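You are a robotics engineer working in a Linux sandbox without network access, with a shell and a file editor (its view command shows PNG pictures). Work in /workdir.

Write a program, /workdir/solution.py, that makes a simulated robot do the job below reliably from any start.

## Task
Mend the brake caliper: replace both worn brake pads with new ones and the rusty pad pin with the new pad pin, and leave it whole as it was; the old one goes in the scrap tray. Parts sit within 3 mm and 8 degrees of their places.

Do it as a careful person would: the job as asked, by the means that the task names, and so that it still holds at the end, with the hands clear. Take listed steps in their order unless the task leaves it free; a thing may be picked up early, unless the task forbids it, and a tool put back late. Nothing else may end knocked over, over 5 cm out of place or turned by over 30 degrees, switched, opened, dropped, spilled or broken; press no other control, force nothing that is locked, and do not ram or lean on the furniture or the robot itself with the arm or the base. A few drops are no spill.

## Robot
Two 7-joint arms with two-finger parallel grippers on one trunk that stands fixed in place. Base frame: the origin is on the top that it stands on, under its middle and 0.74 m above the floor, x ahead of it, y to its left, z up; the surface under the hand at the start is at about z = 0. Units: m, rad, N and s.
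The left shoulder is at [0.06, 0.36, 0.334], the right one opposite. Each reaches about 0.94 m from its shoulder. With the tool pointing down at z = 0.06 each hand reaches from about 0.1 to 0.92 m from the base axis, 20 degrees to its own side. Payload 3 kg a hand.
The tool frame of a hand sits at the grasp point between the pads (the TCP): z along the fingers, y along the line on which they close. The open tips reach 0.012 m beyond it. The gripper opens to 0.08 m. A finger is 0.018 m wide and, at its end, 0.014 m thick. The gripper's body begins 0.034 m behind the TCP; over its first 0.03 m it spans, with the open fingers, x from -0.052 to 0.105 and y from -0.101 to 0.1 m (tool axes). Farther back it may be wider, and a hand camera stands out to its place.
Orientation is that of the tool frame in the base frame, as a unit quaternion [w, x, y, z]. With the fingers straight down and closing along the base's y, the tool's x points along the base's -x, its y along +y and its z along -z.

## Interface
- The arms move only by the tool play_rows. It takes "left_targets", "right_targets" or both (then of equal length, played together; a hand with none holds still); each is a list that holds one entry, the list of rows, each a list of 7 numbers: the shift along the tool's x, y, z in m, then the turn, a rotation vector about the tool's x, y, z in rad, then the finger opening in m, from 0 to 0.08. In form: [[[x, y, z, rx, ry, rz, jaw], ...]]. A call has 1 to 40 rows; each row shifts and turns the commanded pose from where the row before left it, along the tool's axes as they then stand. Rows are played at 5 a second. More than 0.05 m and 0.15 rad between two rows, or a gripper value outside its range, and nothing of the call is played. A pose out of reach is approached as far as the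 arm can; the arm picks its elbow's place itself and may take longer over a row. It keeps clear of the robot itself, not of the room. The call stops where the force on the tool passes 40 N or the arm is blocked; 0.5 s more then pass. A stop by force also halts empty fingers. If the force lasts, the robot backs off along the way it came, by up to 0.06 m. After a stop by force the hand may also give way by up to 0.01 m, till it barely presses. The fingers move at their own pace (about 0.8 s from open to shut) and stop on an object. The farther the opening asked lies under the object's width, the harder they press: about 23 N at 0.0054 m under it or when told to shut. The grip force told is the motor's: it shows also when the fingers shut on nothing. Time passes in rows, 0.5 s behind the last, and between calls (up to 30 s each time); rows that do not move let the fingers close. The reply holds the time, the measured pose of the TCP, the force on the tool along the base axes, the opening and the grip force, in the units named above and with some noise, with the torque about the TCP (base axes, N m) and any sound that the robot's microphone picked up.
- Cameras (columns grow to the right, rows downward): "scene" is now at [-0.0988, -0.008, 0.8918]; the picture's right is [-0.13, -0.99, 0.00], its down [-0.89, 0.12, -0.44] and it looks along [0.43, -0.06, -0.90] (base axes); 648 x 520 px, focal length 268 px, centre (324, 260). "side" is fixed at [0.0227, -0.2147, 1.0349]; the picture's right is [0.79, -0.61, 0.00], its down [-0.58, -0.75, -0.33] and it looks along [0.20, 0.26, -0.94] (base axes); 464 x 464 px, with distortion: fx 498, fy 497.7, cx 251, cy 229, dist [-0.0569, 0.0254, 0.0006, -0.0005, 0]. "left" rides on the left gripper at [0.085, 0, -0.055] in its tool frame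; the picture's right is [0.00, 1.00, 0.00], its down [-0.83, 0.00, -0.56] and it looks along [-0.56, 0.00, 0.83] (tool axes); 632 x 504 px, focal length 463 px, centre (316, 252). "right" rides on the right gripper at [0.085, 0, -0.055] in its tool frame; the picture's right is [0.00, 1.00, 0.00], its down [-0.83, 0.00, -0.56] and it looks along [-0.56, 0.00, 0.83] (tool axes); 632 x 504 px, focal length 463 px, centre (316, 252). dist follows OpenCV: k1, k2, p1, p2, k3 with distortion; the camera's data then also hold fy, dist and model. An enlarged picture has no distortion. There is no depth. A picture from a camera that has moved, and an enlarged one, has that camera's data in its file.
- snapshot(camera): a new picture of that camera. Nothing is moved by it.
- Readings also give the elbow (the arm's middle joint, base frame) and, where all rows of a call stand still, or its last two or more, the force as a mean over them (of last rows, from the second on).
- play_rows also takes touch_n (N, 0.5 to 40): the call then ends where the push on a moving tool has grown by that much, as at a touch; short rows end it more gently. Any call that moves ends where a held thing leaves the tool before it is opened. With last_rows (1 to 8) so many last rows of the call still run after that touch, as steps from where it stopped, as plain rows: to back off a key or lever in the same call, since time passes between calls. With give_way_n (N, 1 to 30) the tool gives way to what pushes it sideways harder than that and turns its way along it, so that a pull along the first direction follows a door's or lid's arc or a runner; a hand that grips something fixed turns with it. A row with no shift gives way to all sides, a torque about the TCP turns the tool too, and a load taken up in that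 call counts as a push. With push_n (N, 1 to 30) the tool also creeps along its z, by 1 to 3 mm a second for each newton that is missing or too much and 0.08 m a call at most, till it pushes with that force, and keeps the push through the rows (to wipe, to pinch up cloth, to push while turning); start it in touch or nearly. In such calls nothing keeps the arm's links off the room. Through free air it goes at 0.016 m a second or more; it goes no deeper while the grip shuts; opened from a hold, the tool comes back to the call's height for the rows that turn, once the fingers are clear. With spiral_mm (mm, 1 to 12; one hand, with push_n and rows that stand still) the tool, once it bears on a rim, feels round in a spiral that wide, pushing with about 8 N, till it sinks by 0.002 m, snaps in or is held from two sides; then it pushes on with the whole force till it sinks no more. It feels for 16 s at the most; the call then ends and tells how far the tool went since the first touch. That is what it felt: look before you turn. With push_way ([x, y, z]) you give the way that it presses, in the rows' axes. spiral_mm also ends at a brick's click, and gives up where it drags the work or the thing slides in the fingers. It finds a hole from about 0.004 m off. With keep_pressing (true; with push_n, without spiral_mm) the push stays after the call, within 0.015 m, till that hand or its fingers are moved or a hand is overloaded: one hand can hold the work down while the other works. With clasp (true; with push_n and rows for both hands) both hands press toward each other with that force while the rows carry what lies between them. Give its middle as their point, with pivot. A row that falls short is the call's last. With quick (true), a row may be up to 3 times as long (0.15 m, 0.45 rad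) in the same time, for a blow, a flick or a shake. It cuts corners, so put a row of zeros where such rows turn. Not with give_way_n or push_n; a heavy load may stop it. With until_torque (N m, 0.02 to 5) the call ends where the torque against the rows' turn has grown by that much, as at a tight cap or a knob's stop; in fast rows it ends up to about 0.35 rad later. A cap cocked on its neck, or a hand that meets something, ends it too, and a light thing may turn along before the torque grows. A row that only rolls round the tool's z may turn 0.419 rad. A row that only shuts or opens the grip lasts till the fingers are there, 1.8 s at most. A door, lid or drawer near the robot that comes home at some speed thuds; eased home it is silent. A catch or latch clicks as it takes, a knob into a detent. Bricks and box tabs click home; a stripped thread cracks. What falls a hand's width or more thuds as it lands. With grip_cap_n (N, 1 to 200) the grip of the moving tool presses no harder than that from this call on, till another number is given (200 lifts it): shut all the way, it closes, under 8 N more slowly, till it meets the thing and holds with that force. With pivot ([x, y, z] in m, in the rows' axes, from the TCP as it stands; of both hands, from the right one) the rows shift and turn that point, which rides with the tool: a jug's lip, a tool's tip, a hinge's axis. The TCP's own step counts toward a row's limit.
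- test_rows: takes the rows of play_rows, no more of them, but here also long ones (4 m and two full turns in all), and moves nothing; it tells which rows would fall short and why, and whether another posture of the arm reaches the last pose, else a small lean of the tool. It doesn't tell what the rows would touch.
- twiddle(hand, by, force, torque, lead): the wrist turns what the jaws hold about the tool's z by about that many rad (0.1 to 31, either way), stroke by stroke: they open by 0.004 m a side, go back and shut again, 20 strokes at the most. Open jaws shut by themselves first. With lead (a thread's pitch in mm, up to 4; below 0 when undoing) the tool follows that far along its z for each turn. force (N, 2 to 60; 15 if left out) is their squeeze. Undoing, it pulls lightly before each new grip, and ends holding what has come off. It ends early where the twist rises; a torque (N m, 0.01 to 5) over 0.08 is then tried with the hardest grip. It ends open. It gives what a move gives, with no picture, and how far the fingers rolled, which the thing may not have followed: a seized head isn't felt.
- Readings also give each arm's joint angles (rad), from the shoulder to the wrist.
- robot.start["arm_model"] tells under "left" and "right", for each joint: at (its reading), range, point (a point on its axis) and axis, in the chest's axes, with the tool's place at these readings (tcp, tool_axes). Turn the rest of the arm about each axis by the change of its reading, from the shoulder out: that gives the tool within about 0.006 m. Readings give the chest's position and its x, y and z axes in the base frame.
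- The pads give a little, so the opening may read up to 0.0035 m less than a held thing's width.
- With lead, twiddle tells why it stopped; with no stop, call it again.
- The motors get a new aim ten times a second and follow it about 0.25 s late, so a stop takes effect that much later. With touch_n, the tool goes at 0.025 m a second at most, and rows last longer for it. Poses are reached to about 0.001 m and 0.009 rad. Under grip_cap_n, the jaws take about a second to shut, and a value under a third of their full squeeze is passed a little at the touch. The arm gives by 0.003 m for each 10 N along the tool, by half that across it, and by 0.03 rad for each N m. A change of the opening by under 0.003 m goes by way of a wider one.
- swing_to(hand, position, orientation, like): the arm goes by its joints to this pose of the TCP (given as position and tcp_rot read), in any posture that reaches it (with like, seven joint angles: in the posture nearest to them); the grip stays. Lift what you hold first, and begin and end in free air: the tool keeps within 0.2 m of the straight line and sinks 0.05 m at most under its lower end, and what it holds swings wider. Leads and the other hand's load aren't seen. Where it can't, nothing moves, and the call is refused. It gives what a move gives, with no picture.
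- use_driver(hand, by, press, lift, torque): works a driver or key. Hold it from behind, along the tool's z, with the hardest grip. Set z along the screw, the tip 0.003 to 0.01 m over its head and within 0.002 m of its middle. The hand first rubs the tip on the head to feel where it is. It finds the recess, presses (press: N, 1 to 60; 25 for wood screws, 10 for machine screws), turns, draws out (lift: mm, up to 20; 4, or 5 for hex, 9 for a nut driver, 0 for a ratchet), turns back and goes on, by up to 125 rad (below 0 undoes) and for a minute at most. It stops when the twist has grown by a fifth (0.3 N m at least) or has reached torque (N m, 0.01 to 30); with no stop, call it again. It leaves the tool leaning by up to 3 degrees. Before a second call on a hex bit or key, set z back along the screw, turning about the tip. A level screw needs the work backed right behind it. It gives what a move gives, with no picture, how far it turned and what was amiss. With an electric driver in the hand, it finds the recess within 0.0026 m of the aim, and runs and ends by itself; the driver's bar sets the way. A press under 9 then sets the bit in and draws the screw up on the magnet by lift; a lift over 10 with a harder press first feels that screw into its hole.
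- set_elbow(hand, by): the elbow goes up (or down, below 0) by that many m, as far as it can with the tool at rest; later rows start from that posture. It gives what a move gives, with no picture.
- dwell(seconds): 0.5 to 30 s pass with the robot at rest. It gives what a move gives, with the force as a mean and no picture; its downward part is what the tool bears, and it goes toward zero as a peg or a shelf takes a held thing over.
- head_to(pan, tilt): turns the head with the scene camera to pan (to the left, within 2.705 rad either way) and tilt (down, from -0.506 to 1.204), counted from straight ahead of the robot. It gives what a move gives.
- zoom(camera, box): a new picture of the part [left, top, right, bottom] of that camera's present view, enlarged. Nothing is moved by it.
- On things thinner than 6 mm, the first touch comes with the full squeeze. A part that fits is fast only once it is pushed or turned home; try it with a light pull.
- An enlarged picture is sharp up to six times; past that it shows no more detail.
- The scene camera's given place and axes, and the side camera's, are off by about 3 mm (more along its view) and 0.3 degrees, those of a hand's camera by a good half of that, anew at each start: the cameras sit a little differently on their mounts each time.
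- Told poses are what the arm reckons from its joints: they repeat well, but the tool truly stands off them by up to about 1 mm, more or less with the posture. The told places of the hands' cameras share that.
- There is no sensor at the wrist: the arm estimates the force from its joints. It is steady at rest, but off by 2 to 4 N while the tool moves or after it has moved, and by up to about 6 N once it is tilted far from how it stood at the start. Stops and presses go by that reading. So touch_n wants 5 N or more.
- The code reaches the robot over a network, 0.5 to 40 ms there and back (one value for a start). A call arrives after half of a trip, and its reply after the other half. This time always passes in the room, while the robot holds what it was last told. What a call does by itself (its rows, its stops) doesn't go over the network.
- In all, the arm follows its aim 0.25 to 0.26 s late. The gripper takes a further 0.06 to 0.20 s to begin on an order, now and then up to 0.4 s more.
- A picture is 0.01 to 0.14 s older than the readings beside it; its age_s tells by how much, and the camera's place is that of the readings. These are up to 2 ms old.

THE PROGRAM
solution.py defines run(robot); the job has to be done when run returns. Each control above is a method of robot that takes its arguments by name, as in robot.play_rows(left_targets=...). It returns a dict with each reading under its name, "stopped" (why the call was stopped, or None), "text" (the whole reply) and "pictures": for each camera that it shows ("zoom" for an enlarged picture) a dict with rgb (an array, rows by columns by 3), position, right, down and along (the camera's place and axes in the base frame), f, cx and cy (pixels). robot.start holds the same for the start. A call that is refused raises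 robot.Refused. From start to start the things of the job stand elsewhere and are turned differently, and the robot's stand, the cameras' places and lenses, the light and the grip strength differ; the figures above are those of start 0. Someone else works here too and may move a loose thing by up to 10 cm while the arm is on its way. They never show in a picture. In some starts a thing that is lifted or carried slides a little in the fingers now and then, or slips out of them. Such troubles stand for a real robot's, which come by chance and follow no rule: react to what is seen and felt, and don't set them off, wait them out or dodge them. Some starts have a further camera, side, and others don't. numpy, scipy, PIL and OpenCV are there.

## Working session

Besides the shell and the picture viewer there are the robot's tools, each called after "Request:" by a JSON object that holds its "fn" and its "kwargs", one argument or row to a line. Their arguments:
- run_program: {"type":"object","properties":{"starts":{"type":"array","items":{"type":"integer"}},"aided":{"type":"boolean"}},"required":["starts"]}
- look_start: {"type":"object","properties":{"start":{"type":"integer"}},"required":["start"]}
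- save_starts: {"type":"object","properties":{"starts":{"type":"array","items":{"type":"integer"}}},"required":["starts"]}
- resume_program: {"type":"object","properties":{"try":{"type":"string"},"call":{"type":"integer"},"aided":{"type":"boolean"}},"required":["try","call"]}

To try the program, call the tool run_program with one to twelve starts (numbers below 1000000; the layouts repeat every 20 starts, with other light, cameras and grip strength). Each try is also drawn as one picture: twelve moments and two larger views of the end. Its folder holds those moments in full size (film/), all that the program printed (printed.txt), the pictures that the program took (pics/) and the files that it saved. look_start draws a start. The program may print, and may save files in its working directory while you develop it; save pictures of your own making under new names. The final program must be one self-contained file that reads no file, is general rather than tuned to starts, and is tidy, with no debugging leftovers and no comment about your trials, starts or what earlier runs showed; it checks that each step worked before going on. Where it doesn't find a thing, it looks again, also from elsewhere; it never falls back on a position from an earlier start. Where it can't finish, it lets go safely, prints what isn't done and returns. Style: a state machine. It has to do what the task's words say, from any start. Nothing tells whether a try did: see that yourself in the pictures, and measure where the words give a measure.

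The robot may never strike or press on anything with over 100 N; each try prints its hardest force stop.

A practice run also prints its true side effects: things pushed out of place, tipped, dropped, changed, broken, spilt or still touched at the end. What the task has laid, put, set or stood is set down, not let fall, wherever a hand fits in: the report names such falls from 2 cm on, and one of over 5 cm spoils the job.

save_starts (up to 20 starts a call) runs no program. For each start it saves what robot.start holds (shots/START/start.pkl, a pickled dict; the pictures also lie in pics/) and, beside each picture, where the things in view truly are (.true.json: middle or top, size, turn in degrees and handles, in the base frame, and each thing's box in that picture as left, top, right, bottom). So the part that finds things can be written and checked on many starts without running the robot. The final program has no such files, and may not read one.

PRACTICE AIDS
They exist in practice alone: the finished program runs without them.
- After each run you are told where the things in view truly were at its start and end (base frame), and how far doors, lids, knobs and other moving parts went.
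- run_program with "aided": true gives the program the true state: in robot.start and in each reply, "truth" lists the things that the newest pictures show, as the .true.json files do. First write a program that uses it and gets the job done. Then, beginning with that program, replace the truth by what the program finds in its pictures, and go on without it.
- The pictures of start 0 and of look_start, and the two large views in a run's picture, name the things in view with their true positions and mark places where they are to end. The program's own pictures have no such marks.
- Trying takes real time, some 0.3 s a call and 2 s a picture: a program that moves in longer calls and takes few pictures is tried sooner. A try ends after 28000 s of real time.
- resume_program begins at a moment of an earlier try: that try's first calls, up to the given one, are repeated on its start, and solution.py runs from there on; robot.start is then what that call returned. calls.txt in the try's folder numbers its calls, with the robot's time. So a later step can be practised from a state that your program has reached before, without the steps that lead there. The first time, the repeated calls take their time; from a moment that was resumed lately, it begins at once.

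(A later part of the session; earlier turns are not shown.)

```bash
cd /workdir && cat src/20_models.py && cat src/30_vision.py
```

```text
# ------------------------------------------------------------------------ the things of the job

SIDES = (1, -1)

# A pad: the origin is in its hole, z runs up the tab, and the lining lies toward -x.
PAD_FOOT = 45.5
TAB_WIDTH = 22.0
PAD_WIDTH = 60.0
PAD = Model(
    prism(mirrored([(7, 18), (11, 14), (11, -12)]), -2, 2),
    prism(mirrored([(22, -10.8), (30, -17.8), (30, -40.5), (25, -PAD_FOOT)]), -2, 2),
    block(-6.9, -2, -25.9, 25.9, -42.4, -19.1),
    prism(circle(3, 16), -2, 2, bore=True))

# A pin: the origin is under its head, which lies toward +x.
PIN_LENGTH = 47.3
HEAD_LENGTH = 16.0
HEAD_WIDTH = 12.0
PIN = Model(
    shaft([(0, 6), (HEAD_LENGTH - 1, 6), (HEAD_LENGTH, 5)]),
    shaft([(-PIN_LENGTH, 1), (3.5 - PIN_LENGTH, 2.5), (0, 2.5)]))

# The caliper: the origin is on the pin's axis over the disc, and the pin's head lies toward +x.
BORE_HEIGHT = 181.4
CALIPER = Model(
    *(solid for s in SIDES for solid in (
        prism(mirrored([(38.1, -11.6), (46, -19), (46, -38), (33.6, -52.3)]), s * 12.3, s * 29.7),
        prism(mirrored([(4, 7), (8, 3), (8, -13)]), s * 13.4, s * 22),
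        block(-12.3, 12.3, s * 30.9, s * 43.8, -24, -12.1),
        shaft([(s * 28, 17), (s * 36, 17), (s * 39, 14)], z=-32))),
    shaft([(-2, 77.4), (2, 77.4)], z=-94.7, count=48, rough=True),
    shaft([(2, 14), (12, 10)], z=-94.7, count=8, rough=True),
    column((-21, 28, -12), (-21, 28, 7), 4),
    block(-29, -10, -18, 18, -174, -51, rough=True),
    block(-55, 55, -60, 60, -BORE_HEIGHT, 8 - BORE_HEIGHT, rough=True),
    *(column((44 * a, 49 * b, -174), (44 * a, 49 * b, -170), 5) for a in SIDES for b in SIDES))
PAD_SEATS = (shift(x=9.5), turn(z=180) @ shift(x=9.5))
PIN_SEAT = shift(x=22)

# The wooden holder of the new parts, the tray and the leaflet have their origins on the table.
HOLDER = Model(
    block(-49.9, 49.9, -64.9, 64.9, 0, 11.6),
    *(block(x + s * 5, x + s * 9.9, -5, 55, 11, 23.8) for x in (-25, 25) for s in SIDES),
    *(block(x - 2, x + 2, -47, -29, 11, 24) for x in (-22, 8)),
    *(block(x - 2, x + 2, s * 3.3 - 38, s * 9 - 38, 24, 26.9) for x in (-22, 8) for s in SIDES),
    block(20, 24, -47, -29, 11, 20.4))
PAD_SLOTS = (shift(-22.5, 25, 12 + PAD_FOOT), shift(27.5, 25, 12 + PAD_FOOT))
PIN_CRADLE = shift(17.2, -38, 26.5)

TRAY_FLOOR = 4.0
TRAY_INSIDE = np.array([66.0, 81.0])
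TRAY = Model(
    block(-67, 67, -82, 82, 0, TRAY_FLOOR, rough=True),
    *(solid for s in SIDES for solid in (
        block(s * 66, s * 69.5, -84, 84, 0, 28, rough=True),
        block(-69, 69, s * 81, s * 84.5, 0, 28, rough=True),
        block(s * 66.3, s * 70, -72, 72, 28.5, 29),
        block(-57, 57, s * 81.3, s * 85, 28.5, 29))))

LEAFLET = Model(
    prism([(0, 2), (150, 262), (153, 260), (3, 0)], -210, 210),
    prism([(6, 0), (145, 240), (193, 0)], -190, 190, rough=True))

# The robot's post and the feet of its arms, in the base frame.
TRUNK = Model(
    column((0, 0, 0), (0, 0, 95), 50),
    block(-105, 68, -29, 29, 85, 112, rough=True),
    column((0, 0, 110), (-120, 0, 850), 19),
    *(column((50, s * 360, 0), (60, s * 360, 140), 85) for s in SIDES))

# A hand, in its tool frame.
FINGER_TIP = 11.7
FINGER_OUTLINE = mirrored(
    [(4.45 + a, FINGER_TIP - 4.3 + b) for b, a in circle(4.3, 16)[:5]] + [(8.75, FINGER_TIP - 17.5)])
CAMERA_MOUNT = shift(85, 0, -55) @ turn(y=-34.25) @ turn(z=90)
HAND_SKIN = np.concatenate([
    skin(-22, 22, -102, 102, -108, -34, 11),
    skin(-32, 32, -45, 45, -108, -45, 13),
    skin(-52, -29, -17, 17, -86, -42, 12),
    skin(70, 108, -17, 17, -85, -46, 12),
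    skin(30, 70, -6, 6, -100, -72, 14),
    skin(-45, 45, -45, 45, -165, -108, 18),
    skin(-35, 35, -98, 98, -160, -112, 18)])


def fingers(gap):
    """The model of a hand's two fingers at an opening."""
    def layer(s, y0, y1):
        return Solid([[(x, s * (gap / 2 + y), z) for x, z in FINGER_OUTLINE] for y in (y0, y1)])

    def stem(s):
        outline = [(8.3, -6), (15, -6), (25, -23), (25, -35), (17, -35), (17, -22)]
        return prism([(s * (gap / 2 + y), z) for y, z in outline[:5]], -9.5, 9.5, rough=True)

    return Model(*(solid for s in SIDES for solid in (layer(s, 0.25, 9.8), layer(s, 9.95, 14.7), stem(s))))


@dataclass(eq=False)
class Thing:
    name: str
    model: Model
    pose: np.ndarray = None     # None while its place is unknown


# --------------------------------------------------------------------------------------- seeing

class Picture:
    """A picture of a hand camera, with that camera's pose."""

    def __init__(self, shot, pose):
        self.rgb, self.pose, self.focal = shot["rgb"], pose, shot["f"]
        self.centre = np.array([shot["cx"], shot["cy"]]) - 0.5
        self.size = np.array(self.rgb.shape[1::-1])
        self.tones = cv2.GaussianBlur(16 * np.sqrt(self.rgb.astype(np.float32) + 8), (0, 0), 0.8)

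    def pixels(self, points):
        seen = place(inv(self.pose), points)
        return seen[:, :2] / np.maximum(seen[:, 2:], 1.0) * self.focal + self.centre

    def shows(self, points, hiders=()):
        """Which points lie in the picture, with none of the hiders in front of them."""
        pixels = self.pixels(points)
        shown = ((pixels > 4) & (pixels < self.size - 5)).all(1)
        for hider in hiders:
            back = inv(hider.pose)
            index = np.flatnonzero(shown)
            shown[index] = ~hider.model.covers(place(back, points[index]), (back @ self.pose)[:3, 3], 0).any(1)
        return shown

    def edges_across(self, pixels, along, reach):
        """The clearest edges within reach across lines: their offsets in pixels and their weights."""
        across = along[:, ::-1] * (1, -1)
        steps = np.arange(-reach - 2, reach + 3)

        def strip(aside):
            grid = pixels[:, None] + across[:, None] * steps[:, None] + along[:, None] * aside
            return cv2.remap(self.tones, grid.astype(np.float32), None, cv2.INTER_LINEAR,
                             borderMode=cv2.BORDER_REPLICATE)

        strips = [strip(aside) for aside in (-3, -1, 1, 3)]
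        mean = sum(strips) / 4
        contrast = norm(mean[:, 2:] - mean[:, :-2], axis=2) / 2
        askew = norm(strips[3] + strips[2] - strips[1] - strips[0], axis=2)[:, 2:-2] / 8
        before, here, after = contrast[:, :-2], contrast[:, 1:-1], contrast[:, 2:]
        strength = np.where((here >= before) & (here > after), here - 1.5 * askew, 0)
        offsets = steps[2:-2] + np.clip(0.5 * (before - after) / np.minimum(before - 2 * here + after, -1e-6), -1, 1)
        best = np.argsort(-strength, axis=1)[:, :6]
        strength = np.maximum(np.take_along_axis(strength, best, 1) - 0.7, 0)
        return np.take_along_axis(offsets, best, 1), strength / (strength + 2)


def edge_evidence(model, pose, picture, doubt, hiders):
    """For points on the model's outline: how they move across it with a nudge of the pose,
    and the offsets (mm) and weights of the picture's edges near them."""
    eye = (inv(pose) @ picture.pose)[:3, 3]
    points, directions = model.outline(eye, model.radius / 30)
    shown = picture.shows(place(pose, points), hiders)
    if shown.sum() < 20:
        return None
    points, directions = points[shown], directions[shown]
    pixels = picture.pixels(place(pose, points))
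    along = unit(picture.pixels(place(pose, points + 0.1 * directions)) - pixels)
    scale = picture.focal / norm(eye - model.middle)
    moved = np.stack([picture.pixels(place(pose @ nudge(six), points)) - pixels for six in 0.01 * np.eye(6)], 1)
    slopes = (moved * (along[:, None, ::-1] * (1, -1))).sum(-1) / (0.01 * scale)
    reach = np.percentile(norm(slopes * doubt, axis=1), 90) * 1.2 + 1
    offsets, weights = picture.edges_across(pixels, along, max(4, int(reach * scale)))
    return slopes, offsets / scale, weights, np.full(len(points), max(0.25, 0.8 / scale))


def best_nudge(evidence, starts, stiffness, drift):
    """Pulls the outline onto the edges from each start; gives the best nudge and how well it fits."""
    slopes, offsets, weights, grain = evidence
    products = (slopes[:, :, None] * slopes[:, None, :]).reshape(-1, 36)
    nudges = starts
    for blur in (6, 4, 3, 2, 1.5, 1, 1, 1):
        misses = (offsets - (nudges @ slopes.T)[..., None]).astype(np.float32)
        votes = weights / np.square(1 + np.square(misses / (1.5 * blur * grain[:, None]).astype(np.float32)))
        chosen = votes.argmax(-1)[..., None]
        votes, misses = (np.take_along_axis(values, chosen, -1)[..., 0] for values in (votes, misses))
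        scores = votes.mean(1)
        pulls = votes * 2000 / len(slopes)
        matrices = (pulls @ products).reshape(-1, 6, 6) + np.diag(stiffness)
        forces = (pulls * misses) @ slopes - (nudges + drift) * stiffness
        nudges = nudges + np.linalg.solve(matrices, forces[..., None])[..., 0]
        nudges = nudges[np.argsort(-scores)[:max(4, 2 * len(nudges) // 3)]]
    return nudges[0], scores.max()


def fit(model, pose, pictures, doubt, hiders=()):
    """Lays the model over the pictures, near a pose that may be off by the doubt (a nudge).
    Gives the pose and the share of the outline that found an edge."""
    doubt = np.array(doubt, float)
    chance = np.random.default_rng(0)
    drift, match = np.zeros(6), 0.0
    for share, count in ((1.0, 80), (0.25, 12), (0.05, 1)):
        found = [edge_evidence(model, pose, picture, doubt * share, hiders) for picture in pictures]
        found = [evidence for evidence in found if evidence]
        if not found:
            return pose, 0.0
        starts = chance.uniform(-1, 1, (count, 6)) * doubt * share
        starts[0] = 0
        step, match = best_nudge([np.concatenate(each) for each in zip(*found)], starts, 4 / doubt ** 2, drift)
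        pose, drift = pose @ nudge(step), drift + step
    return pose, match


class EdgeMap:
    """The edges of a picture, laid on a level square of the room and sorted by their direction."""
    DIRECTIONS = 12

    def __init__(self, picture, middle, radius, cell):
        self.eye, self.middle, self.radius, self.cell = picture.pose[:3, 3], np.array(middle, float), radius, cell
        self.count = int(2 * radius / cell)
        axis = np.arange(self.count) * cell - radius
        spots = np.stack(np.meshgrid(axis, axis, [0.0]), -1).reshape(-1, 3) + self.middle
        pixels = picture.pixels(spots).reshape(self.count, self.count, 2).astype(np.float32)
        blur = 0.5 * cell * picture.focal / norm(self.eye - self.middle)
        tones = cv2.remap(cv2.GaussianBlur(picture.tones, (0, 0), blur), pixels, None, cv2.INTER_LINEAR,
                          borderMode=cv2.BORDER_REPLICATE)
        dx, dy = cv2.Sobel(tones, -1, 1, 0), cv2.Sobel(tones, -1, 0, 1)
        edges = cv2.Canny(dx.astype(np.int16), dy.astype(np.int16), 14, 28, L2gradient=True) > 0
        edges &= picture.shows(spots).reshape(edges.shape)
        angles = 0.5 * np.arctan2((2 * dx * dy).sum(-1), (dx * dx - dy * dy).sum(-1)) + np.pi / 2
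        layers = []
        for angle in np.arange(self.DIRECTIONS) * np.pi / self.DIRECTIONS:
            alike = edges & (np.abs(np.sin(angles - angle)) < 0.3)
            layers.append(np.exp(-np.square(np.minimum(
                cv2.distanceTransform((~alike).astype(np.uint8), cv2.DIST_L2, 3), 20) / 2)))
        clutter = cv2.GaussianBlur(np.mean(layers, axis=0), (0, 0), 5)
        self.layers = np.array(layers) - 0.7 * clutter

    def scores(self, model, pose, offsets):
        """How well the outline lies on edges, with the pose shifted by each pair of offsets in y and x."""
        points, directions = model.outline(place(inv(pose), [self.eye])[0], model.radius / 6)
        points, directions = place(pose, points) - self.eye, directions @ pose[:3, :3].T
        runs = directions[:, :2] - points[:, :2] * directions[:, 2:] / points[:, 2:]
        layer = np.round(np.arctan2(runs[:, 1], runs[:, 0]) * self.DIRECTIONS / np.pi).astype(int) % self.DIRECTIONS
        stretch = (self.middle[2] - self.eye[2]) / points[:, 2, None, None]
        spots = (points[:, :2, None] + offsets) * stretch + (self.eye - self.middle)[:2, None]
        cells = np.clip(np.round((spots + self.radius) / self.cell).astype(int), 0, self.count - 1)
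        rows = (layer[:, None] * self.count + cells[:, 1]) * self.count
        return self.layers.take(rows[:, :, None] + cells[:, 0, None, :]).sum(0) / (len(points) + 8)

    def likely_poses(self, model, attitudes, count):
        """The poses that fit best anywhere on the map, of attitudes that stand at the origin."""
        offsets = np.arange(model.radius / 2 - self.radius, self.radius - model.radius / 2, 2 * self.cell)
        found = []
        for attitude in attitudes:
            pose = shift(*(self.middle - place(attitude, [model.middle])[0])[:2]) @ attitude
            scores = self.scores(model, pose, offsets)
            rows, columns = np.nonzero((scores == cv2.dilate(scores, np.ones((7, 7)))) & (scores > 0.15))
            found += [(scores[r, c], offsets[c], offsets[r], pose) for r, c in zip(rows, columns)]
        poses = []
        for _, x, y, pose in sorted(found, key=lambda entry: -entry[0]):
            pose = shift(x, y) @ pose
            if all(distance(pose, other) > 6 * self.cell or norm(rotation_between(pose, other)) > 20 for other in poses):
                poses.append(pose)
                if len(poses) == count:
                    break
        return poses
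```

```bash
cd /workdir && cat exp/lib.py && cat exp/t_vis.py && cat tools/ml.py tools/mont.py
```

```text
import numpy as np, cv2, pickle, time
from scipy.spatial.transform import Rotation as Rot
np.set_printoptions(precision=4, suppress=True, linewidth=200)
def T_of(R, p):
    T=np.eye(4); T[:3,:3]=R; T[:3,3]=p; return T
def Rz(a): return Rot.from_euler('z',a,degrees=True).as_matrix()
def Ry(a): return Rot.from_euler('y',a,degrees=True).as_matrix()
def Rx(a): return Rot.from_euler('x',a,degrees=True).as_matrix()
def down(yaw): return Rz(yaw)@np.diag([1.,-1,-1])
CAM=T_of(np.array([[0,1,0],[-0.8262,0,-0.5634],[-0.5634,0,0.8262]]).T,[0.085,0,-0.055])
def view(target,yaw,elev,dist):
    # camera stands toward yaw from the target, elev deg above the horizon
    R=down(yaw)@Ry(elev-55.71)
    along=R@CAM[:3,2]
    c=np.array(target)-dist*along
    return T_of(R,c-R@CAM[:3,3])
class Bot:
    def __init__(s,robot):
        s.r=robot; s.last=dict(robot.start); s.jaw={h:0.08 if s.last[h+'_grasp_force']<2 else 0.0 for h in('left','right')}
        s.log=[]
    def pose(s,h):
        q=s.last[h+'_tcp_rot']; return T_of(Rot.from_quat([*q[1:],q[0]]).as_matrix(),s.last[h+'_position'])
    def take(s,r):
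        s.last.update(r); return r
    def rows(s,A,B,jaw,step=0.04,turn=0.14):
        d=B[:3,3]-A[:3,3]; w=Rot.from_matrix(A[:3,:3].T@B[:3,:3]).as_rotvec()
        n=max(1,int(np.ceil(max(np.linalg.norm(d)/step,np.linalg.norm(w)/turn))))
        return [[*((A[:3,:3]@Rot.from_rotvec(w*i/n).as_matrix()).T@d/n),*(w/n),jaw] for i in range(n)]
    def play(s,h,rows,**kw):
        for i in range(0,len(rows),40):
            r=s.take(s.r.play_rows(**{h+'_targets':[[list(map(float,x)) for x in rows[i:i+40]]]},**kw))
            if r['stopped']: print('STOP',r['stopped']); break
        return r
    def go(s,h,*Ts,jaw=None,step=0.04,turn=0.14,quiet=False,**kw):
        if jaw is not None: s.jaw[h]=jaw
        A=s.pose(h); rows=[]
        for B in Ts: rows+=s.rows(A,B,s.jaw[h],step,turn); A=B
        r=s.play(h,rows,**kw)
        if not quiet: s.show(h,B)
        return r
    def show(s,h,B=None):
        P=s.pose(h); B=P if B is None else B
        print(h,'t',s.last['t'],'p',P[:3,3],'err mm',((P[:3,3]-B[:3,3])*1e3).round(1),'deg',np.degrees(Rot.from_matrix(B[:3,:3].T@P[:3,:3]).as_rotvec()).round(2),'F',s.last[h+'_contact_force'],'gap',s.last[h+'_finger_gap'],s.last[h+'_grasp_force'],'q',s.last[h+'_joint angles'])
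    def grip(s,h,jaw,n=1,**kw):
        s.jaw[h]=jaw; r=s.play(h,[[0,0,0,0,0,0,jaw]]*n,**kw); s.show(h); return r
    def snap(s,cam,tag='',box=None):
        r=s.r.snapshot(camera=cam) if box is None else s.r.zoom(camera=cam,box=[float(b) for b in box])
        p=dict(r['pictures'][cam if box is None else 'zoom']); p.update(tag=tag,cam=cam,left=s.pose('left'),right_pose=s.pose('right'),truth=r.get('truth'),gaps=(s.last['left_finger_gap'],s.last['right_finger_gap']))
        s.log.append(p); return p
    def save(s):
        pickle.dump(s.log,open('log.pkl','wb'))
def things(r,name): return [t for t in r['truth'] if t['name']==name]
import glob,pickle,sys,time,json
for f in sorted(glob.glob('/workdir/src/[123]*.py')): exec(open(f).read())
sys.path.insert(0,'/workdir/tools'); from mont import mont
np.set_printoptions(precision=2,suppress=True,linewidth=200)
print(CAMERA_MOUNT)
out=[]
t=time.time()
for s in range(20):
    d=pickle.load(open(f'/workdir/shots/{s}/start.pkl','rb'))
    for h in('left','right'):
        p=Picture(d['pictures'][h],CAMERA_MOUNT)
        pose,q=fit(fingers(80),np.eye(4),[p],(6,4,6,.1,.1,.1))
        M=inv(CAMERA_MOUNT)@inv(pose)@CAMERA_MOUNT
        out.append([*M[:3,3],*rotation_between(np.eye(4),M),q])
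print((time.time()-t)/40); out=np.array(out); print(out[[3,25,37]],out.mean(0),out.std(0),np.sort(out[:,6]))
import sys,pickle,cv2,numpy as np
sys.path.insert(0,'/workdir/tools')
from mont import mont
L=pickle.load(open(sys.argv[1],'rb'))
idx=[int(i) for i in sys.argv[5].split(',')] if len(sys.argv)>5 else range(len(L))
ims=[]
for i in idx:
    im=cv2.cvtColor(L[i]['rgb'],cv2.COLOR_RGB2BGR); cv2.putText(im,f"{i} {L[i]['tag']}",(5,18),0,0.55,(0,255,255),1); ims.append(im)
mont(ims,int(sys.argv[3]),sys.argv[2],float(sys.argv[4]))
import sys, cv2, numpy as np
def mont(ims, cols, out, scale=1.0):
    ims=[cv2.imread(i) if isinstance(i,str) else i for i in ims]
    h=max(i.shape[0] for i in ims); w=max(i.shape[1] for i in ims)
    rows=(len(ims)+cols-1)//cols
    M=np.zeros((rows*h,cols*w,3),np.uint8)
    for k,i in enumerate(ims):
        r,c=divmod(k,cols); M[r*h:r*h+i.shape[0],c*w:c*w+i.shape[1]]=i
    if scale!=1: M=cv2.resize(M,None,fx=scale,fy=scale,interpolation=cv2.INTER_AREA if scale<1 else cv2.INTER_CUBIC)
    cv2.imwrite(out,M)
if __name__=='__main__':
    mont(sys.argv[4:],int(sys.argv[2]),sys.argv[1],float(sys.argv[3]))
```

View /workdir/start0/pics/000_scene.png

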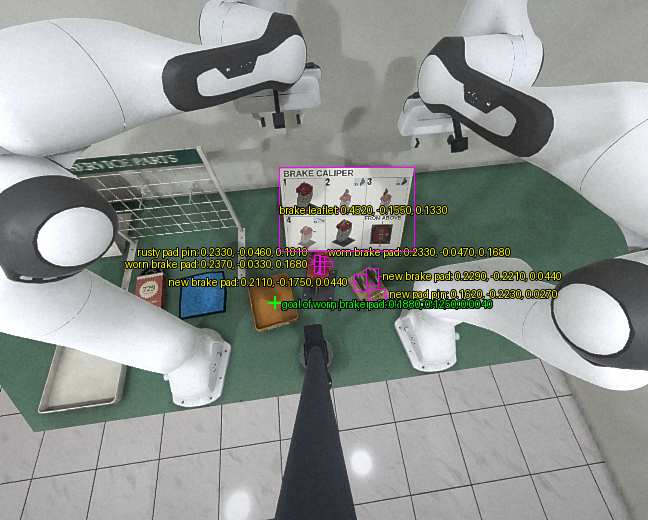

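```bash
cd /workdir && cat exp/lib2.py exp/e4.py exp/e5.py && cat shots/0/pics/000_scene.true.json | head -c 3500 && python3 tools/ml.py runs/003_start18/log.pkl tmp/a.png 3 0.8 0,3,6,10,12,16
```

```text
def zoom_on(b,h,p,half,tag):
    c=apply(inv(b.pose(h)@CAM),p); u,v=c[:2]/c[2]*463.4+[316,252]; w=min(316,half/c[2]*463.4); hh=w*504/632
    u=np.clip(u,w,632-w); v=np.clip(v,hh,504-hh)
    return b.snap(h,tag,[u-w,v-hh,u+w,v+hh])
def Tr(x=0,y=0,z=0): return T_of(np.eye(3),np.array([x,y,z])*MM)
def TR(R): return T_of(R,[0,0,0])
class Bot2(Bot):
    def __init__(s,r):
        super().__init__(r); s.cmd={h:s.pose(h) for h in('left','right')}
    def go(s,h,*Ts,jaw=None,step=0.04,turn=0.14,tag='',**kw):
        if jaw is not None: s.jaw[h]=jaw
        A=s.cmd[h]; rows=[]
        for B in Ts: rows+=s.rows(A,B,s.jaw[h],step,turn); A=B
        r=s.play(h,rows,**kw); s.cmd[h]=B
        print(tag,end=' '); s.show(h,B); s.extra(r)
        if r['stopped']: s.cmd[h]=s.pose(h)
        return r
    def extra(s,r):
        x=[l for l in r['text'].split('\n') if not l.startswith(('t:','left_','right_','chest','head','right joints','left joints'))]
        if x: print('    >>',x)
    def show(s,h,B=None):
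        P=s.pose(h); B=s.cmd[h] if B is None else B
        print(h[0],s.last['t'],'err',((P[:3,3]-B[:3,3])*1e3).round(1),np.degrees(Rot.from_matrix(B[:3,:3].T@P[:3,:3]).as_rotvec()).round(1),'F',s.last[h+'_contact_force'],'gap',s.last[h+'_finger_gap'],s.last[h+'_grasp_force'],'j7',s.last[h+'_joint angles'][6])
def run(robot):
    b=Bot2(robot); s=robot.start; h='right'
    b.show=lambda *a,**k:None
    up=lambda T,z:T_of(T[:3,:3],[*T[:2,3],z])
    D=lambda a:TR(down(a))
    def state(): return [(t['name'],t.get('centre',t.get('top')),t['yaw'],t.get('tilt')) for t in b.last['truth']]
    st0=state()
    def go(*a,**k):
        r=b.go(*a,**k)
        if r['stopped'] or 'out of reach' in r['text']: raise StopIteration
    def rel():
        t=things(b.last,'new brake pad')[1]; return (apply(inv(b.pose(h)),t['centre'])*1e3).round(0).tolist(),t['tilt']
    try:
        go('left',up(b.pose('left'),.56),T_of(down(215),[0.42,0.62,0.58]))
        for i in range(4):
            t=things(b.last,'new brake pad')[1]
            go(h,up(b.cmd[h],.36),up(T_of(down(t['yaw']),t['centre']),.36),up(T_of(down(t['yaw']),t['centre']),.12),jaw=0.036)
            t=things(b.last,'new brake pad')[1]
            G=T_of(Rz(t['yaw']),t['centre'])@Tr(2.5,0,0)@D(0); G=up(G,.078)
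            go(h,up(G,.12),G,step=.012); b.grip(h,0.0,1); r0=rel()
            go(h,up(G,.11),step=.015); r1=rel()
            go(h,up(G,.29),T_of(down(255),[.28,0,.29]),up(G,.29),up(G,.11)); r2=rel()
            print(b.last['t'],r0,r1,r2)
            go(h,G,step=.008,touch_n=10); b.grip(h,.036)
    except StopIteration:
        print('ended',b.last['t'],b.pose(h)[:3,3],b.last['right_finger_gap']); b.take(robot.dwell(seconds=1))
    print('changed',[x for x in state() if x not in st0])
def run(robot):
    b=Bot2(robot); s=robot.start; h='right'
    up=lambda T,z:T_of(T[:3,:3],[*T[:2,3],z])
    D=lambda a:TR(down(a))
    def pad(): 
        t=things(b.last,'new brake pad')[1]; print('      pad',t['centre'],'tilt',t['tilt'],'rel',(apply(inv(b.pose(h)),t['centre'])*1e3).round(0)); return t
    def go(*a,**k):
        r=b.go(h,*a,**k); pad()
        if 'left the tool' in r['text'] or 'out of reach' in r['text']: raise StopIteration
    b.go('left',up(b.pose('left'),.56),T_of(down(235),[0.35,0.75,0.58]))
    t=pad(); G=up(T_of(Rz(t['yaw']),t['centre'])@Tr(2.5,0,0)@D(0),.0715)
    go(up(b.cmd[h],.36),up(G,.36),up(G,.12),jaw=0.036); go(G,step=.012); b.grip(h,0.0,1); b.snap(h,'gripped')
    go(up(G,.11),step=.015); b.snap(h,'lifted')
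    F=T_of(Rz(-90),[0.38,-0.33,0])   # foot of the pad on the table
    def at(e,pitch,press=0): # pad leans by e toward its lining, tool by pitch
        p=(F@TR(Ry(-e))@Tr(0,0,51.5-press))[:3,3]+[0,0,0.007*np.sin(np.radians(e))]
        return T_of(F[:3,:3]@down(0)@Ry(pitch),p)@Tr(0,0,-8)
    go(up(G,.15),up(at(0,0),.15),up(at(20,20),.09),tag='over'); go(at(20,20),step=.008,tag='down')
    b.grip(h,0.0,1,grip_cap_n=6)
    for e in(40,60,80): go(at(e-10,20,1),at(e,20,1),step=.008,tag=f'lay {e}')
    b.snap(h,'laid'); b.extra(b.grip(h,0.036,grip_cap_n=200)); go(up(b.cmd[h],.08)); b.snap(h,'flat')
    t=pad(); F=T_of(Rz(-90),[t['centre'][0],t['centre'][1]-.0317,0])
    G=up(at(90,0),.0135); go(up(G,.05)); go(G,step=.008,tag='at flat')
    b.grip(h,0.0,2,grip_cap_n=3)
    for e in(75,60,45,30,15,0): go(at(e+7,0,0),at(e,0,0.5),step=.008,tag=f'raise {e}')
    b.grip(h,0.0,2,grip_cap_n=200); b.snap(h,'raised')
    go(up(b.cmd[h],.1)); b.snap(h,'raised')
    b.save()
{"time_s": 0.0, "things": [{"name": "new brake pad", "centre": [0.229, -0.221, 0.044], "size": [0.009, 0.06, 0.063], "yaw": -68.0, "tilt": 0, "foot_top_z": [0.012, 0.075], "box": [366, 268, 378, 285]}, {"name": "new brake pad", "centre": [0.211, -0.175, 0.044], "size": [0.009, 0.06, 0.063], "yaw": -68.0, "tilt": 0, "foot_top_z": [0.012, 0.075], "box": [354, 274, 366, 291]}, {"name": "new pad pin", "centre": [0.162, -0.223, 0.027], "size": [0.012, 0.012, 0.063], "yaw": 57.0, "tilt": 90, "foot_top_z": [0.021, 0.033], "box": [368, 289, 385, 300]}, {"name": "worn brake pad", "centre": [0.233, -0.047, 0.168], "size": [0.009, 0.06, 0.063], "yaw": -105.0, "tilt": 0, "foot_top_z": [0.136, 0.199], "box": [319, 256, 324, 274]}, {"name": "worn brake pad", "centre": [0.237, -0.033, 0.168], "size": [0.009, 0.06, 0.063], "yaw":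 75.0, "tilt": 0, "foot_top_z": [0.136, 0.199], "box": [314, 255, 320, 273]}, {"name": "rusty pad pin", "centre": [0.233, -0.046, 0.181], "size": [0.012, 0.012, 0.063], "yaw": -105.0, "tilt": 90, "foot_top_z": [0.175, 0.187], "box": [314, 261, 332, 266]}, {"name": "scrap tray", "top": [0.188, 0.125, 0.004], "size": [0.132, 0.162], "yaw": -80.0}, {"name": "brake leaflet", "centre": [0.452, -0.155, 0.133], "size": [0.42, 0.193, 0.265], "yaw": -97.0, "tilt": 0, "foot_top_z": [0.0, 0.265], "box": [279, 167, 414, 251]}]}
```

View /workdir/tmp/a.png

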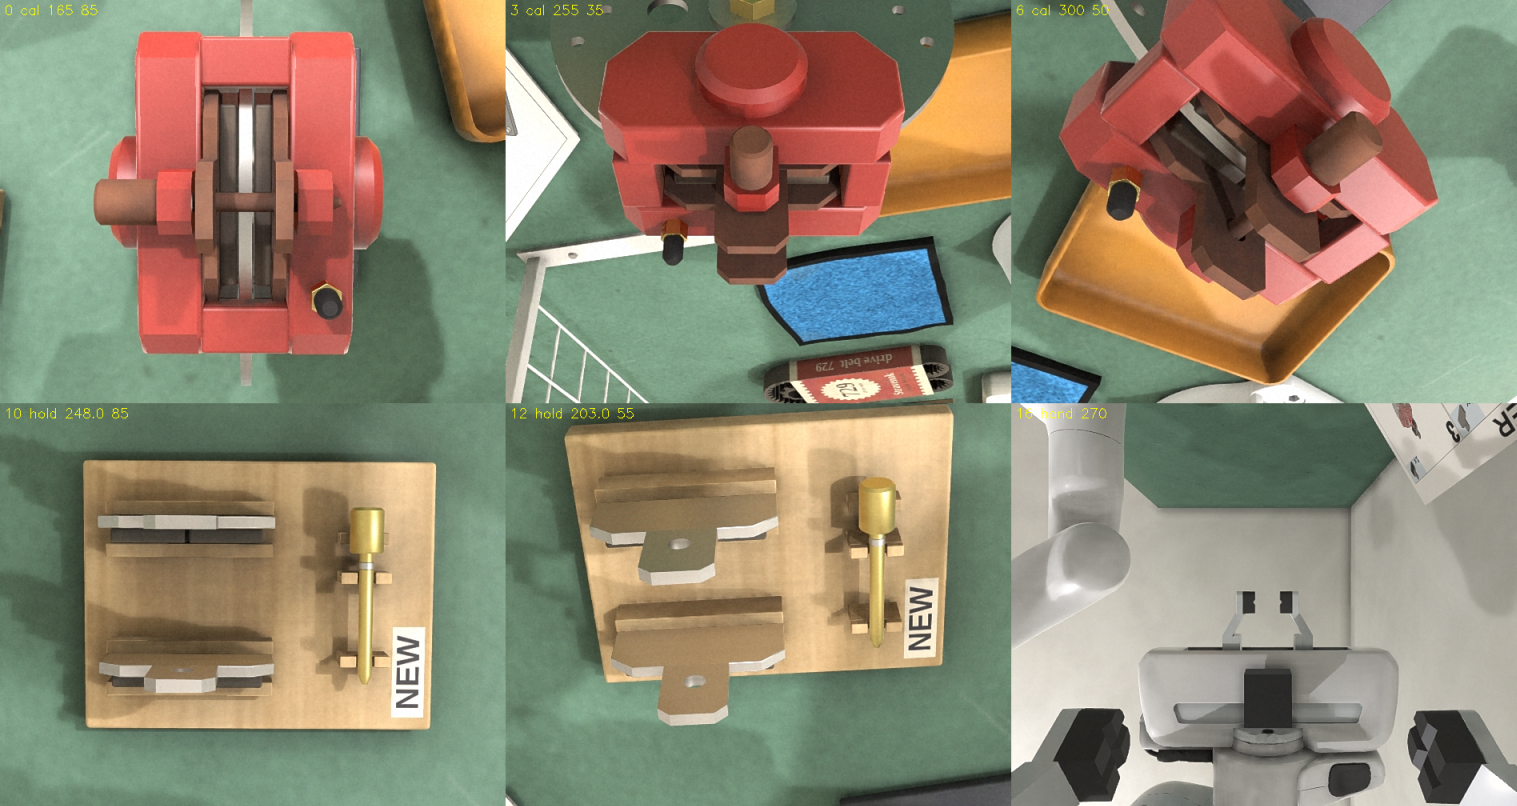

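```bash
cd /workdir && python3 tools/ml.py runs/005_start15/log.pkl tmp/a.png 4 0.62 && python3 tools/ml.py runs/007_start19/log.pkl tmp/b.png 4 0.62 && python3 tools/mont.py tmp/c.png 1 1 tmp/a.png tmp/b.png; python3 - <<'E'
import pickle,numpy as np
d=pickle.load(open('/workdir/shots/0/start.pkl','rb'))
print(d['arm_model']); print(d['text'])
E
cat runs/005_start15/printed.txt; nproc
```

```text
{'left': {'at': [0.5058, 0.03438, 0.13509, 1.75929, -0.00541, 1.34495, 0.64368], 'range': [[-2.86234, 2.86234], [-1.72788, 1.72788], [-2.86234, 2.86234], [0.10472, 3.03687], [-2.86234, 2.86234], [-0.57596, 3.12414], [-3.64774, 2.07694]], 'point': [[0.06, 0.36, 0.0], [0.06, 0.36, 0.0], [0.0695, 0.3547, 0.3158], [0.1356, 0.3054, 0.313], [0.4504, 0.0706, 0.3088], [0.4504, 0.0706, 0.3088], [0.5212, 0.0177, 0.202]], 'axis': [[0.0, 0.0, -1.0], [0.4846, 0.8747, 0.0], [-0.0301, 0.0167, -0.9994], [0.5979, 0.8015, -0.0046], [-0.7812, 0.584, 0.2207], [0.5989, 0.8008, 0.0007], [-0.003, 0.0014, 1.0]], 'slides': [False, False, False, False, False, False, False], 'tcp': [0.5215, 0.0176, 0.102], 'tool_axes': [[-1.0, -0.0015, -0.003], [-0.0015, 1.0, -0.0014], [0.003, -0.0014, -1.0]]}, 'right': {'at': [0.04485, -0.65991, -0.01361, 2.44992, -0.00977, 1.35333, 0.0356], 'range': [[-2.86234, 2.86234], [-1.72788, 1.72788], [-2.86234, 2.86234], [0.10472, 3.03687], [-2.86234, 2.86234], [-0.57596, 3.12414], [-3.64774, 2.07694]], 'point': [[0.06, -0.36, 0.0], [0.06, -0.36, 0.0], [-0.1335, -0.3687, 0.2497], [-0.0684, -0.3669, 0.3003], [0.3241, -0.3535, 0.2973], [0.3241, -0.3535, 0.2973], [0.4119, -0.3504, 0.1901]], 'axis': [[0.0, 0.0, 1.0], [-0.0448, 0.999, 0.0], [-0.6124, -0.0275, 0.79], [-0.034, 0.9994, 0.0084], [0.9754, 0.0351, -0.2174], [-0.0362, 0.9993, -0.0011], [-0.0018, -0.0011, -1.0]], 'slides':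 [False, False, False, False, False, False, False], 'tcp': [0.4117, -0.3505, 0.0901], 'tool_axes': [[-1.0, -0.0005, 0.0018], [-0.0005, 1.0, -0.0011], [-0.0018, -0.0011, -1.0]]}}
t: 0.0
left_position: [0.5215, 0.0175, 0.436]
left_tcp_rot: [0.002, -0.001, 1.0, -0.001]
left_contact_force: [0.0, 0.0, 0.0]
left_torque: [0.0, 0.0, 0.0]
left_finger_gap: 0.0801
left_grasp_force: 0.1
left_joint angles: [0.506, 0.035, 0.134, 1.759, -0.005, 1.346, 0.644]
left_elbow: [0.136, 0.3049, 0.647]
right_position: [0.4119, -0.3505, 0.4241]
right_tcp_rot: [-0.001, 0.0, 1.0, -0.001]
right_contact_force: [0.0, 0.0, 0.0]
right_torque: [0.0, 0.0, 0.0]
right_finger_gap: 0.0801
right_grasp_force: 0.1
right_joint angles: [0.045, -0.66, -0.014, 2.45, -0.01, 1.353, 0.035]
right_elbow: [-0.0679, -0.367, 0.634]
chest position: [-0.0001, -0.0001, 0.334]
chest axes: [[1.0, 0.0, 0.0], [0.0, 1.0, 0.0], [0.0, 0.0, 1.0]]
head pan, tilt: [-0.131, 1.121]
 l 2.7 err [ 0.1  0.3 -0.7] [ 0.1 -0.  -0. ] F [-0.5, -0.7, 1.5] gap 0.0799 0.2 j7 -0.042
over r 10.0 err [-0.1  0.2  0.3] [ 0.   0.2 -0. ] F [-1.7, 0.6, 2.6] gap 0.0302 0.1 j7 -3.264
at pin r 11.6 err [-0.   0.4  0.5] [0.  0.2 0.2] F [-0.8, -0.7, 3.3] gap 0.0302 0.1 j7 -3.274
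r 12.9 err [ 0.1 -0.6  0.5] [0.  0.2 0.2] F [-1.0, -1.8, 3.1] gap 0.0106 36.0 j7 -3.274
pull 1 r 13.6 err [0.3 0.4 0.5] [0.  0.2 0.2] F [-0.7, 2.4, 2.8] gap 0.0106 36.5 j7 -3.274
pull 2 r 14.3 err [0.6 1.3 0.5] [0.  0.2 0.2] F [-0.8, 2.7, 2.9] gap 0.0106 36.4 j7 -3.274
pull 3 r 15.0 err [0.9 2.2 0.5] [0.  0.3 0.1] F [-0.3, 6.5, 2.9] gap 0.0106 36.3 j7 -3.276
pull 4 r 15.7 err [0.4 2.1 0.2] [0.  0.3 0.3] F [2.0, 7.7, 2.1] gap 0.0106 36.0 j7 -3.272
pull 6 r 16.5 err [0.5 2.3 0.5] [0.  0.3 0.2] F [2.9, 7.8, 1.6] gap 0.0106 35.9 j7 -3.272
pull 10 r 17.2 err [0.8 2.3 0.4] [0.  0.3 0.1] F [2.2, 8.2, 1.1] gap 0.0106 36.1 j7 -3.274
pull 55 r 19.5 err [-0.2 -0.6  0.1] [0.  0.2 0.2] F [-0.8, 1.3, 2.5] gap 0.0106 35.9 j7 -3.271
    >> ['heard: pop']
 r 23.2 err [ 0.1 -0.   0.8] [ 0.1 -0.1  0.1] F [0.4, -1.5, 2.4] gap 0.0106 35.2 j7 -2.407
tray r 24.5 err [-0.4  0.3  0.6] [ 0.  -0.1 -0. ] F [0.3, -0.3, 2.0] gap 0.0106 35.8 j7 -2.398
r 25.4 err [-0.4  0.3  0.5] [ 0.  -0.1 -0. ] F [-0.1, -0.5, 2.5] gap 0.0254 0.1 j7 -2.398
 r 27.4 err [ 0.6 -0.7  0.1] [ 0.  -0.1 -0. ] F [0.0, 0.7, 0.6] gap 0.0254 0.1 j7 -2.414
 r 31.9 err [0.5 0.4 0.5] [ 0.2 -0.  -0. ] F [-0.6, -1.1, 1.4] gap 0.0365 0.1 j7 -0.209
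at pad r 33.0 err [ 0.3 -0.   0.4] [ 0.2 -0.  -0. ] F [-0.7, -0.3, 2.2] gap 0.0365 0.0 j7 -0.208
r 34.3 err [ 0.3 -0.   0.6] [ 0.2 -0.  -0. ] F [-0.8, -0.1, 2.5] gap 0.0211 36.2 j7 -0.206
lift r 35.2 err [-0.  -0.4  0.4] [ 0.2 -0.  -0. ] F [-1.2, 0.4, -1.6] gap 0.0211 36.0 j7 -0.209
lift r 37.4 err [ 0.5 -0.1  0.7] [ 0.2 -0.  -0. ] F [-0.1, -0.6, -1.9] gap 0.0211 36.2 j7 -0.208
 r 39.5 err [ 13.2 -34.1 200.4] [-3.2 -7.7  8. ] F [0.3, -1.0, -2.0] gap 0.0211 36.5 j7 -0.354
    >> ['right hand out of reach, approached as far as the arm can: row 8 (row 8: the arm would meet the other arm; short by 0.014 m and 0.07 rad)']
tray r 40.2 err [ 13.3 -34.2 235.7] [-3.3 -7.8  8. ] F [0.3, -1.0, -2.2] gap 0.0211 35.8 j7 -0.354
    >> ['right hand out of reach, approached as far as the arm can: row 1 (row 1: the arm would meet the other arm; short by 0.007 m and 0.0 rad)']
r 41.1 err [ 13.3 -34.2 235.8] [-3.3 -7.8  8. ] F [0.2, -0.7, -1.5] gap 0.036 0.0 j7 -0.354
    >> ['heard: thud']
 r 43.0 err [ 16.4 -67.3 234.1] [-3.2 -8.   8. ] F [-0.9, 1.3, 0.5] gap 0.036 0.0 j7 -0.541
 r 45.9 err [ -9.4 -67.8 207.8] [-3.4 -7.7  8.1] F [-0.6, 0.6, 1.9] gap 0.036 0.1 j7 -0.162
at pad r 47.0 err [-10.  -62.9 208.2] [-3.3 -7.6  8.2] F [0.2, -0.8, 3.2] gap 0.036 0.1 j7 -0.154
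r 48.3 err [ -9.9 -63.  208. ] [-3.3 -7.6  8.2] F [-0.1, -0.8, 3.1] gap 0.0 27.8 j7 -0.154
lift r 49.2 err [ -9.7 -64.8 207.8] [-3.3 -7.6  8.2] F [-1.2, -0.7, 1.2] gap 0.0 27.2 j7 -0.155
lift r 51.4 err [ -8.4 -75.9 207. ] [-3.3 -7.6  8.1] F [-2.1, 0.3, -1.0] gap 0.0 27.9 j7 -0.157
 r 53.7 err [ 20.  -94.5 435.7] [ -4.4 -10.8  10.9] F [-0.8, -0.8, 1.0] gap 0.0 27.3 j7 -0.644
    >> ['right hand out of reach, approached as far as the arm can: row 9 (row 9: the arm would meet the other arm; short by 0.015 m and 0.07 rad)']
tray r 55.2 err [ 20.2 -87.5 436.8] [ -4.5 -10.6  11. ] F [-0.3, -0.4, 0.8] gap 0.0 27.8 j7 -0.604
r 56.5 err [ 20.2 -87.5 436.8] [ -4.5 -10.6  11. ] F [0.2, -0.6, 0.2] gap 0.036 0.0 j7 -0.604
 r 58.3 err [  20.8 -115.6  346.5] [ -4.4 -10.6  11. ] F [-0.6, -0.5, -1.2] gap 0.036 0.0 j7 -0.932
    >> ['right hand out of reach, approached as far as the arm can: row 4 (row 4: the arm is stretched; short by 0.012 m and 0.0 rad)']
 r 60.5 err [ -16.4 -108.7  308.3] [ -9.2 -11.    7.5] F [-0.4, -0.2, 1.3] gap 0.036 0.1 j7 -0.136
 r 62.1 err [ -27.3 -103.   296.4] [ -2.3 -10.4  11.5] F [-1.1, 0.3, 2.5] gap 0.036 0.1 j7 -0.197
 r 64.0 err [ -20.9 -106.8  303.8] [  1.6 -10.6  11.6] F [-0.8, -0.7, 1.2] gap 0.036 0.0 j7 -0.799
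 r 66.5 err [-43.9 -66.  284.7] [ -2.8 -11.2  11. ] F [0.8, -2.1, 2.8] gap 0.036 0.0 j7 -0.351
at new r 67.8 err [-43.9 -59.6 285.3] [ -2.6 -11.2  11. ] F [-0.5, -1.3, 3.1] gap 0.036 0.1 j7 -0.354
r 69.2 err [-43.9 -59.6 285.3] [ -2.6 -11.2  11. ] F [-0.8, -1.1, 2.8] gap 0.0 28.4 j7 -0.354
lift r 70.5 err [-44.1 -66.3 285.2] [ -2.7 -11.3  10.9] F [-1.2, 0.7, -0.7] gap 0.0 27.9 j7 -0.354
above r 76.8 err [ -19.7 -104.6  304.4] [ 4.4 10.7 11.1] F [-0.1, -0.8, 1.8] gap 0.0 28.2 j7 -2.705
insert 0.243 r 78.3 err [ -19.4 -101.2  305.4] [ 4.4 10.6 11. ] F [-0.3, -1.1, 1.4] gap 0.0 27.8 j7 -2.705
insert 0.23 r 79.7 err [-20.2 -98.8 305.3] [ 4.4 10.6 11. ] F [-0.6, -0.6, 1.4] gap 0.0 27.7 j7 -2.702
insert 0.202 r 81.6 err [-20.  -93.1 306.4] [ 4.4 10.6 11. ] F [-0.5, -0.2, 2.7] gap 0.0 28.1 j7 -2.69
r 82.7 err [-20.  -93.1 306.4] [ 4.4 10.6 11. ] F [-0.5, -0.1, 2.4] gap 0.036 0.1 j7 -2.69
 r 83.6 err [ -20.1 -102.7  305.1] [ 4.5 10.8 10.8] F [-2.3, -0.4, 1.4] gap 0.036 0.1 j7 -2.707
 r 86.5 err [ -21.4 -109.8  302.6] [10.8 -4.4 11.2] F [-2.0, 0.5, 1.7] gap 0.036 0.1 j7 -1.433
 r 90.2 err [-53.1 -63.4 275.2] [ -2.9 -11.1  11. ] F [-1.0, -0.7, 2.4] gap 0.036 0.0 j7 -0.393
at new r 91.6 err [-53.  -56.1 275.8] [ -2.9 -11.1  10.8] F [-0.4, -0.2, 3.9] gap 0.036 0.1 j7 -0.393
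r 92.9 err [-53.  -56.1 275.8] [ -2.9 -11.1  10.8] F [-0.6, -0.2, 3.7] gap 0.0 28.2 j7 -0.393
lift r 94.2 err [-53.1 -62.8 274.9] [ -2.8 -11.2  10.8] F [-0.5, 0.8, 1.2] gap 0.0 27.5 j7 -0.396
above r 97.1 err [ -23.5 -102.4  300.6] [ -4.3 -10.6  10.7] F [0.5, -2.8, 2.9] gap 0.0 28.2 j7 -0.227
insert 0.243 r 98.7 err [-22.9 -99.2 301.3] [ -4.3 -10.6  10.7] F [-0.3, -1.2, 3.3] gap 0.0 28.7 j7 -0.222
insert 0.23 r 100.0 err [-23.6 -96.8 301.7] [ -4.3 -10.6  10.7] F [-0.5, -0.3, 2.1] gap 0.0 27.6 j7 -0.222
insert 0.202 r 101.9 err [-23.7 -91.5 302.6] [ -4.3 -10.6  10.7] F [-1.7, 0.1, 4.2] gap 0.0 27.8 j7 -0.225
r 103.0 err [-23.7 -91.5 302.6] [ -4.3 -10.6  10.7] F [-1.6, -0.1, 4.0] gap 0.036 0.1 j7 -0.225
 r 103.9 err [ -23.4 -101.   302.1] [ -4.4 -10.7  10.7] F [0.5, 0.3, 0.3] gap 0.036 0.0 j7 -0.223
 r 104.9 err [ -20.9 -110.   302.6] [ -4.3 -10.7  10.8] F [0.1, -1.0, 0.5] gap 0.036 0.0 j7 -0.22
 r 111.6 err [-50.  -45.8 280.7] [ 2.7 11.2 10.6] F [-1.6, -0.3, 2.4] gap 0.03 0.1 j7 -2.519
at pin r 112.5 err [-50.  -41.9 312.5] [ 2.8 11.2 10.8] F [-0.7, 0.6, 2.4] gap 0.03 0.0 j7 -2.545
    >> ['right hand out of reach, approached as far as the arm can: row 2 (row 2: joint 2, 4 at its end (1 is at the shoulder); short by 0.004 m and 0.0 rad)']
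r 113.8 err [-50.  -41.8 312.2] [ 2.7 11.2 10.8] F [-0.8, 0.4, 2.4] gap 0.0 28.9 j7 -2.545
 r 115.4 err [-50.4 -51.2 311.5] [ 2.7 11.2 10.8] F [-2.1, 0.3, -1.6] gap 0.0 28.0 j7 -2.541
 r 117.5 err [-36.5 -99.4 319. ] [ 4.5 10.4 10.6] F [-1.9, -1.8, 3.0] gap 0.0 28.0 j7 -2.574
before r 119.0 err [-36.4 -87.3 320.4] [ 4.3 10.6 10.6] F [-3.0, -1.4, 2.6] gap 0.0 28.0 j7 -2.569
2
```

View /workdir/tmp/c.png

```text
read_image /workdir/tmp/c.png failed: ret.returncode=1, ret.stderr=b'convert: the picture is 1567x5000 pixels; each side may be at most 4096\n'
```

```bash
cd /workdir && python3 tools/ml.py runs/005_start15/log.pkl tmp/a.png 4 0.62 0,1,2,3,4,5,6 && python3 tools/ml.py runs/007_start19/log.pkl tmp/b.png 4 0.62 && python3 tools/mont.py tmp/c.png 1 1 tmp/a.png tmp/b.png
```

```text
(no output)
```

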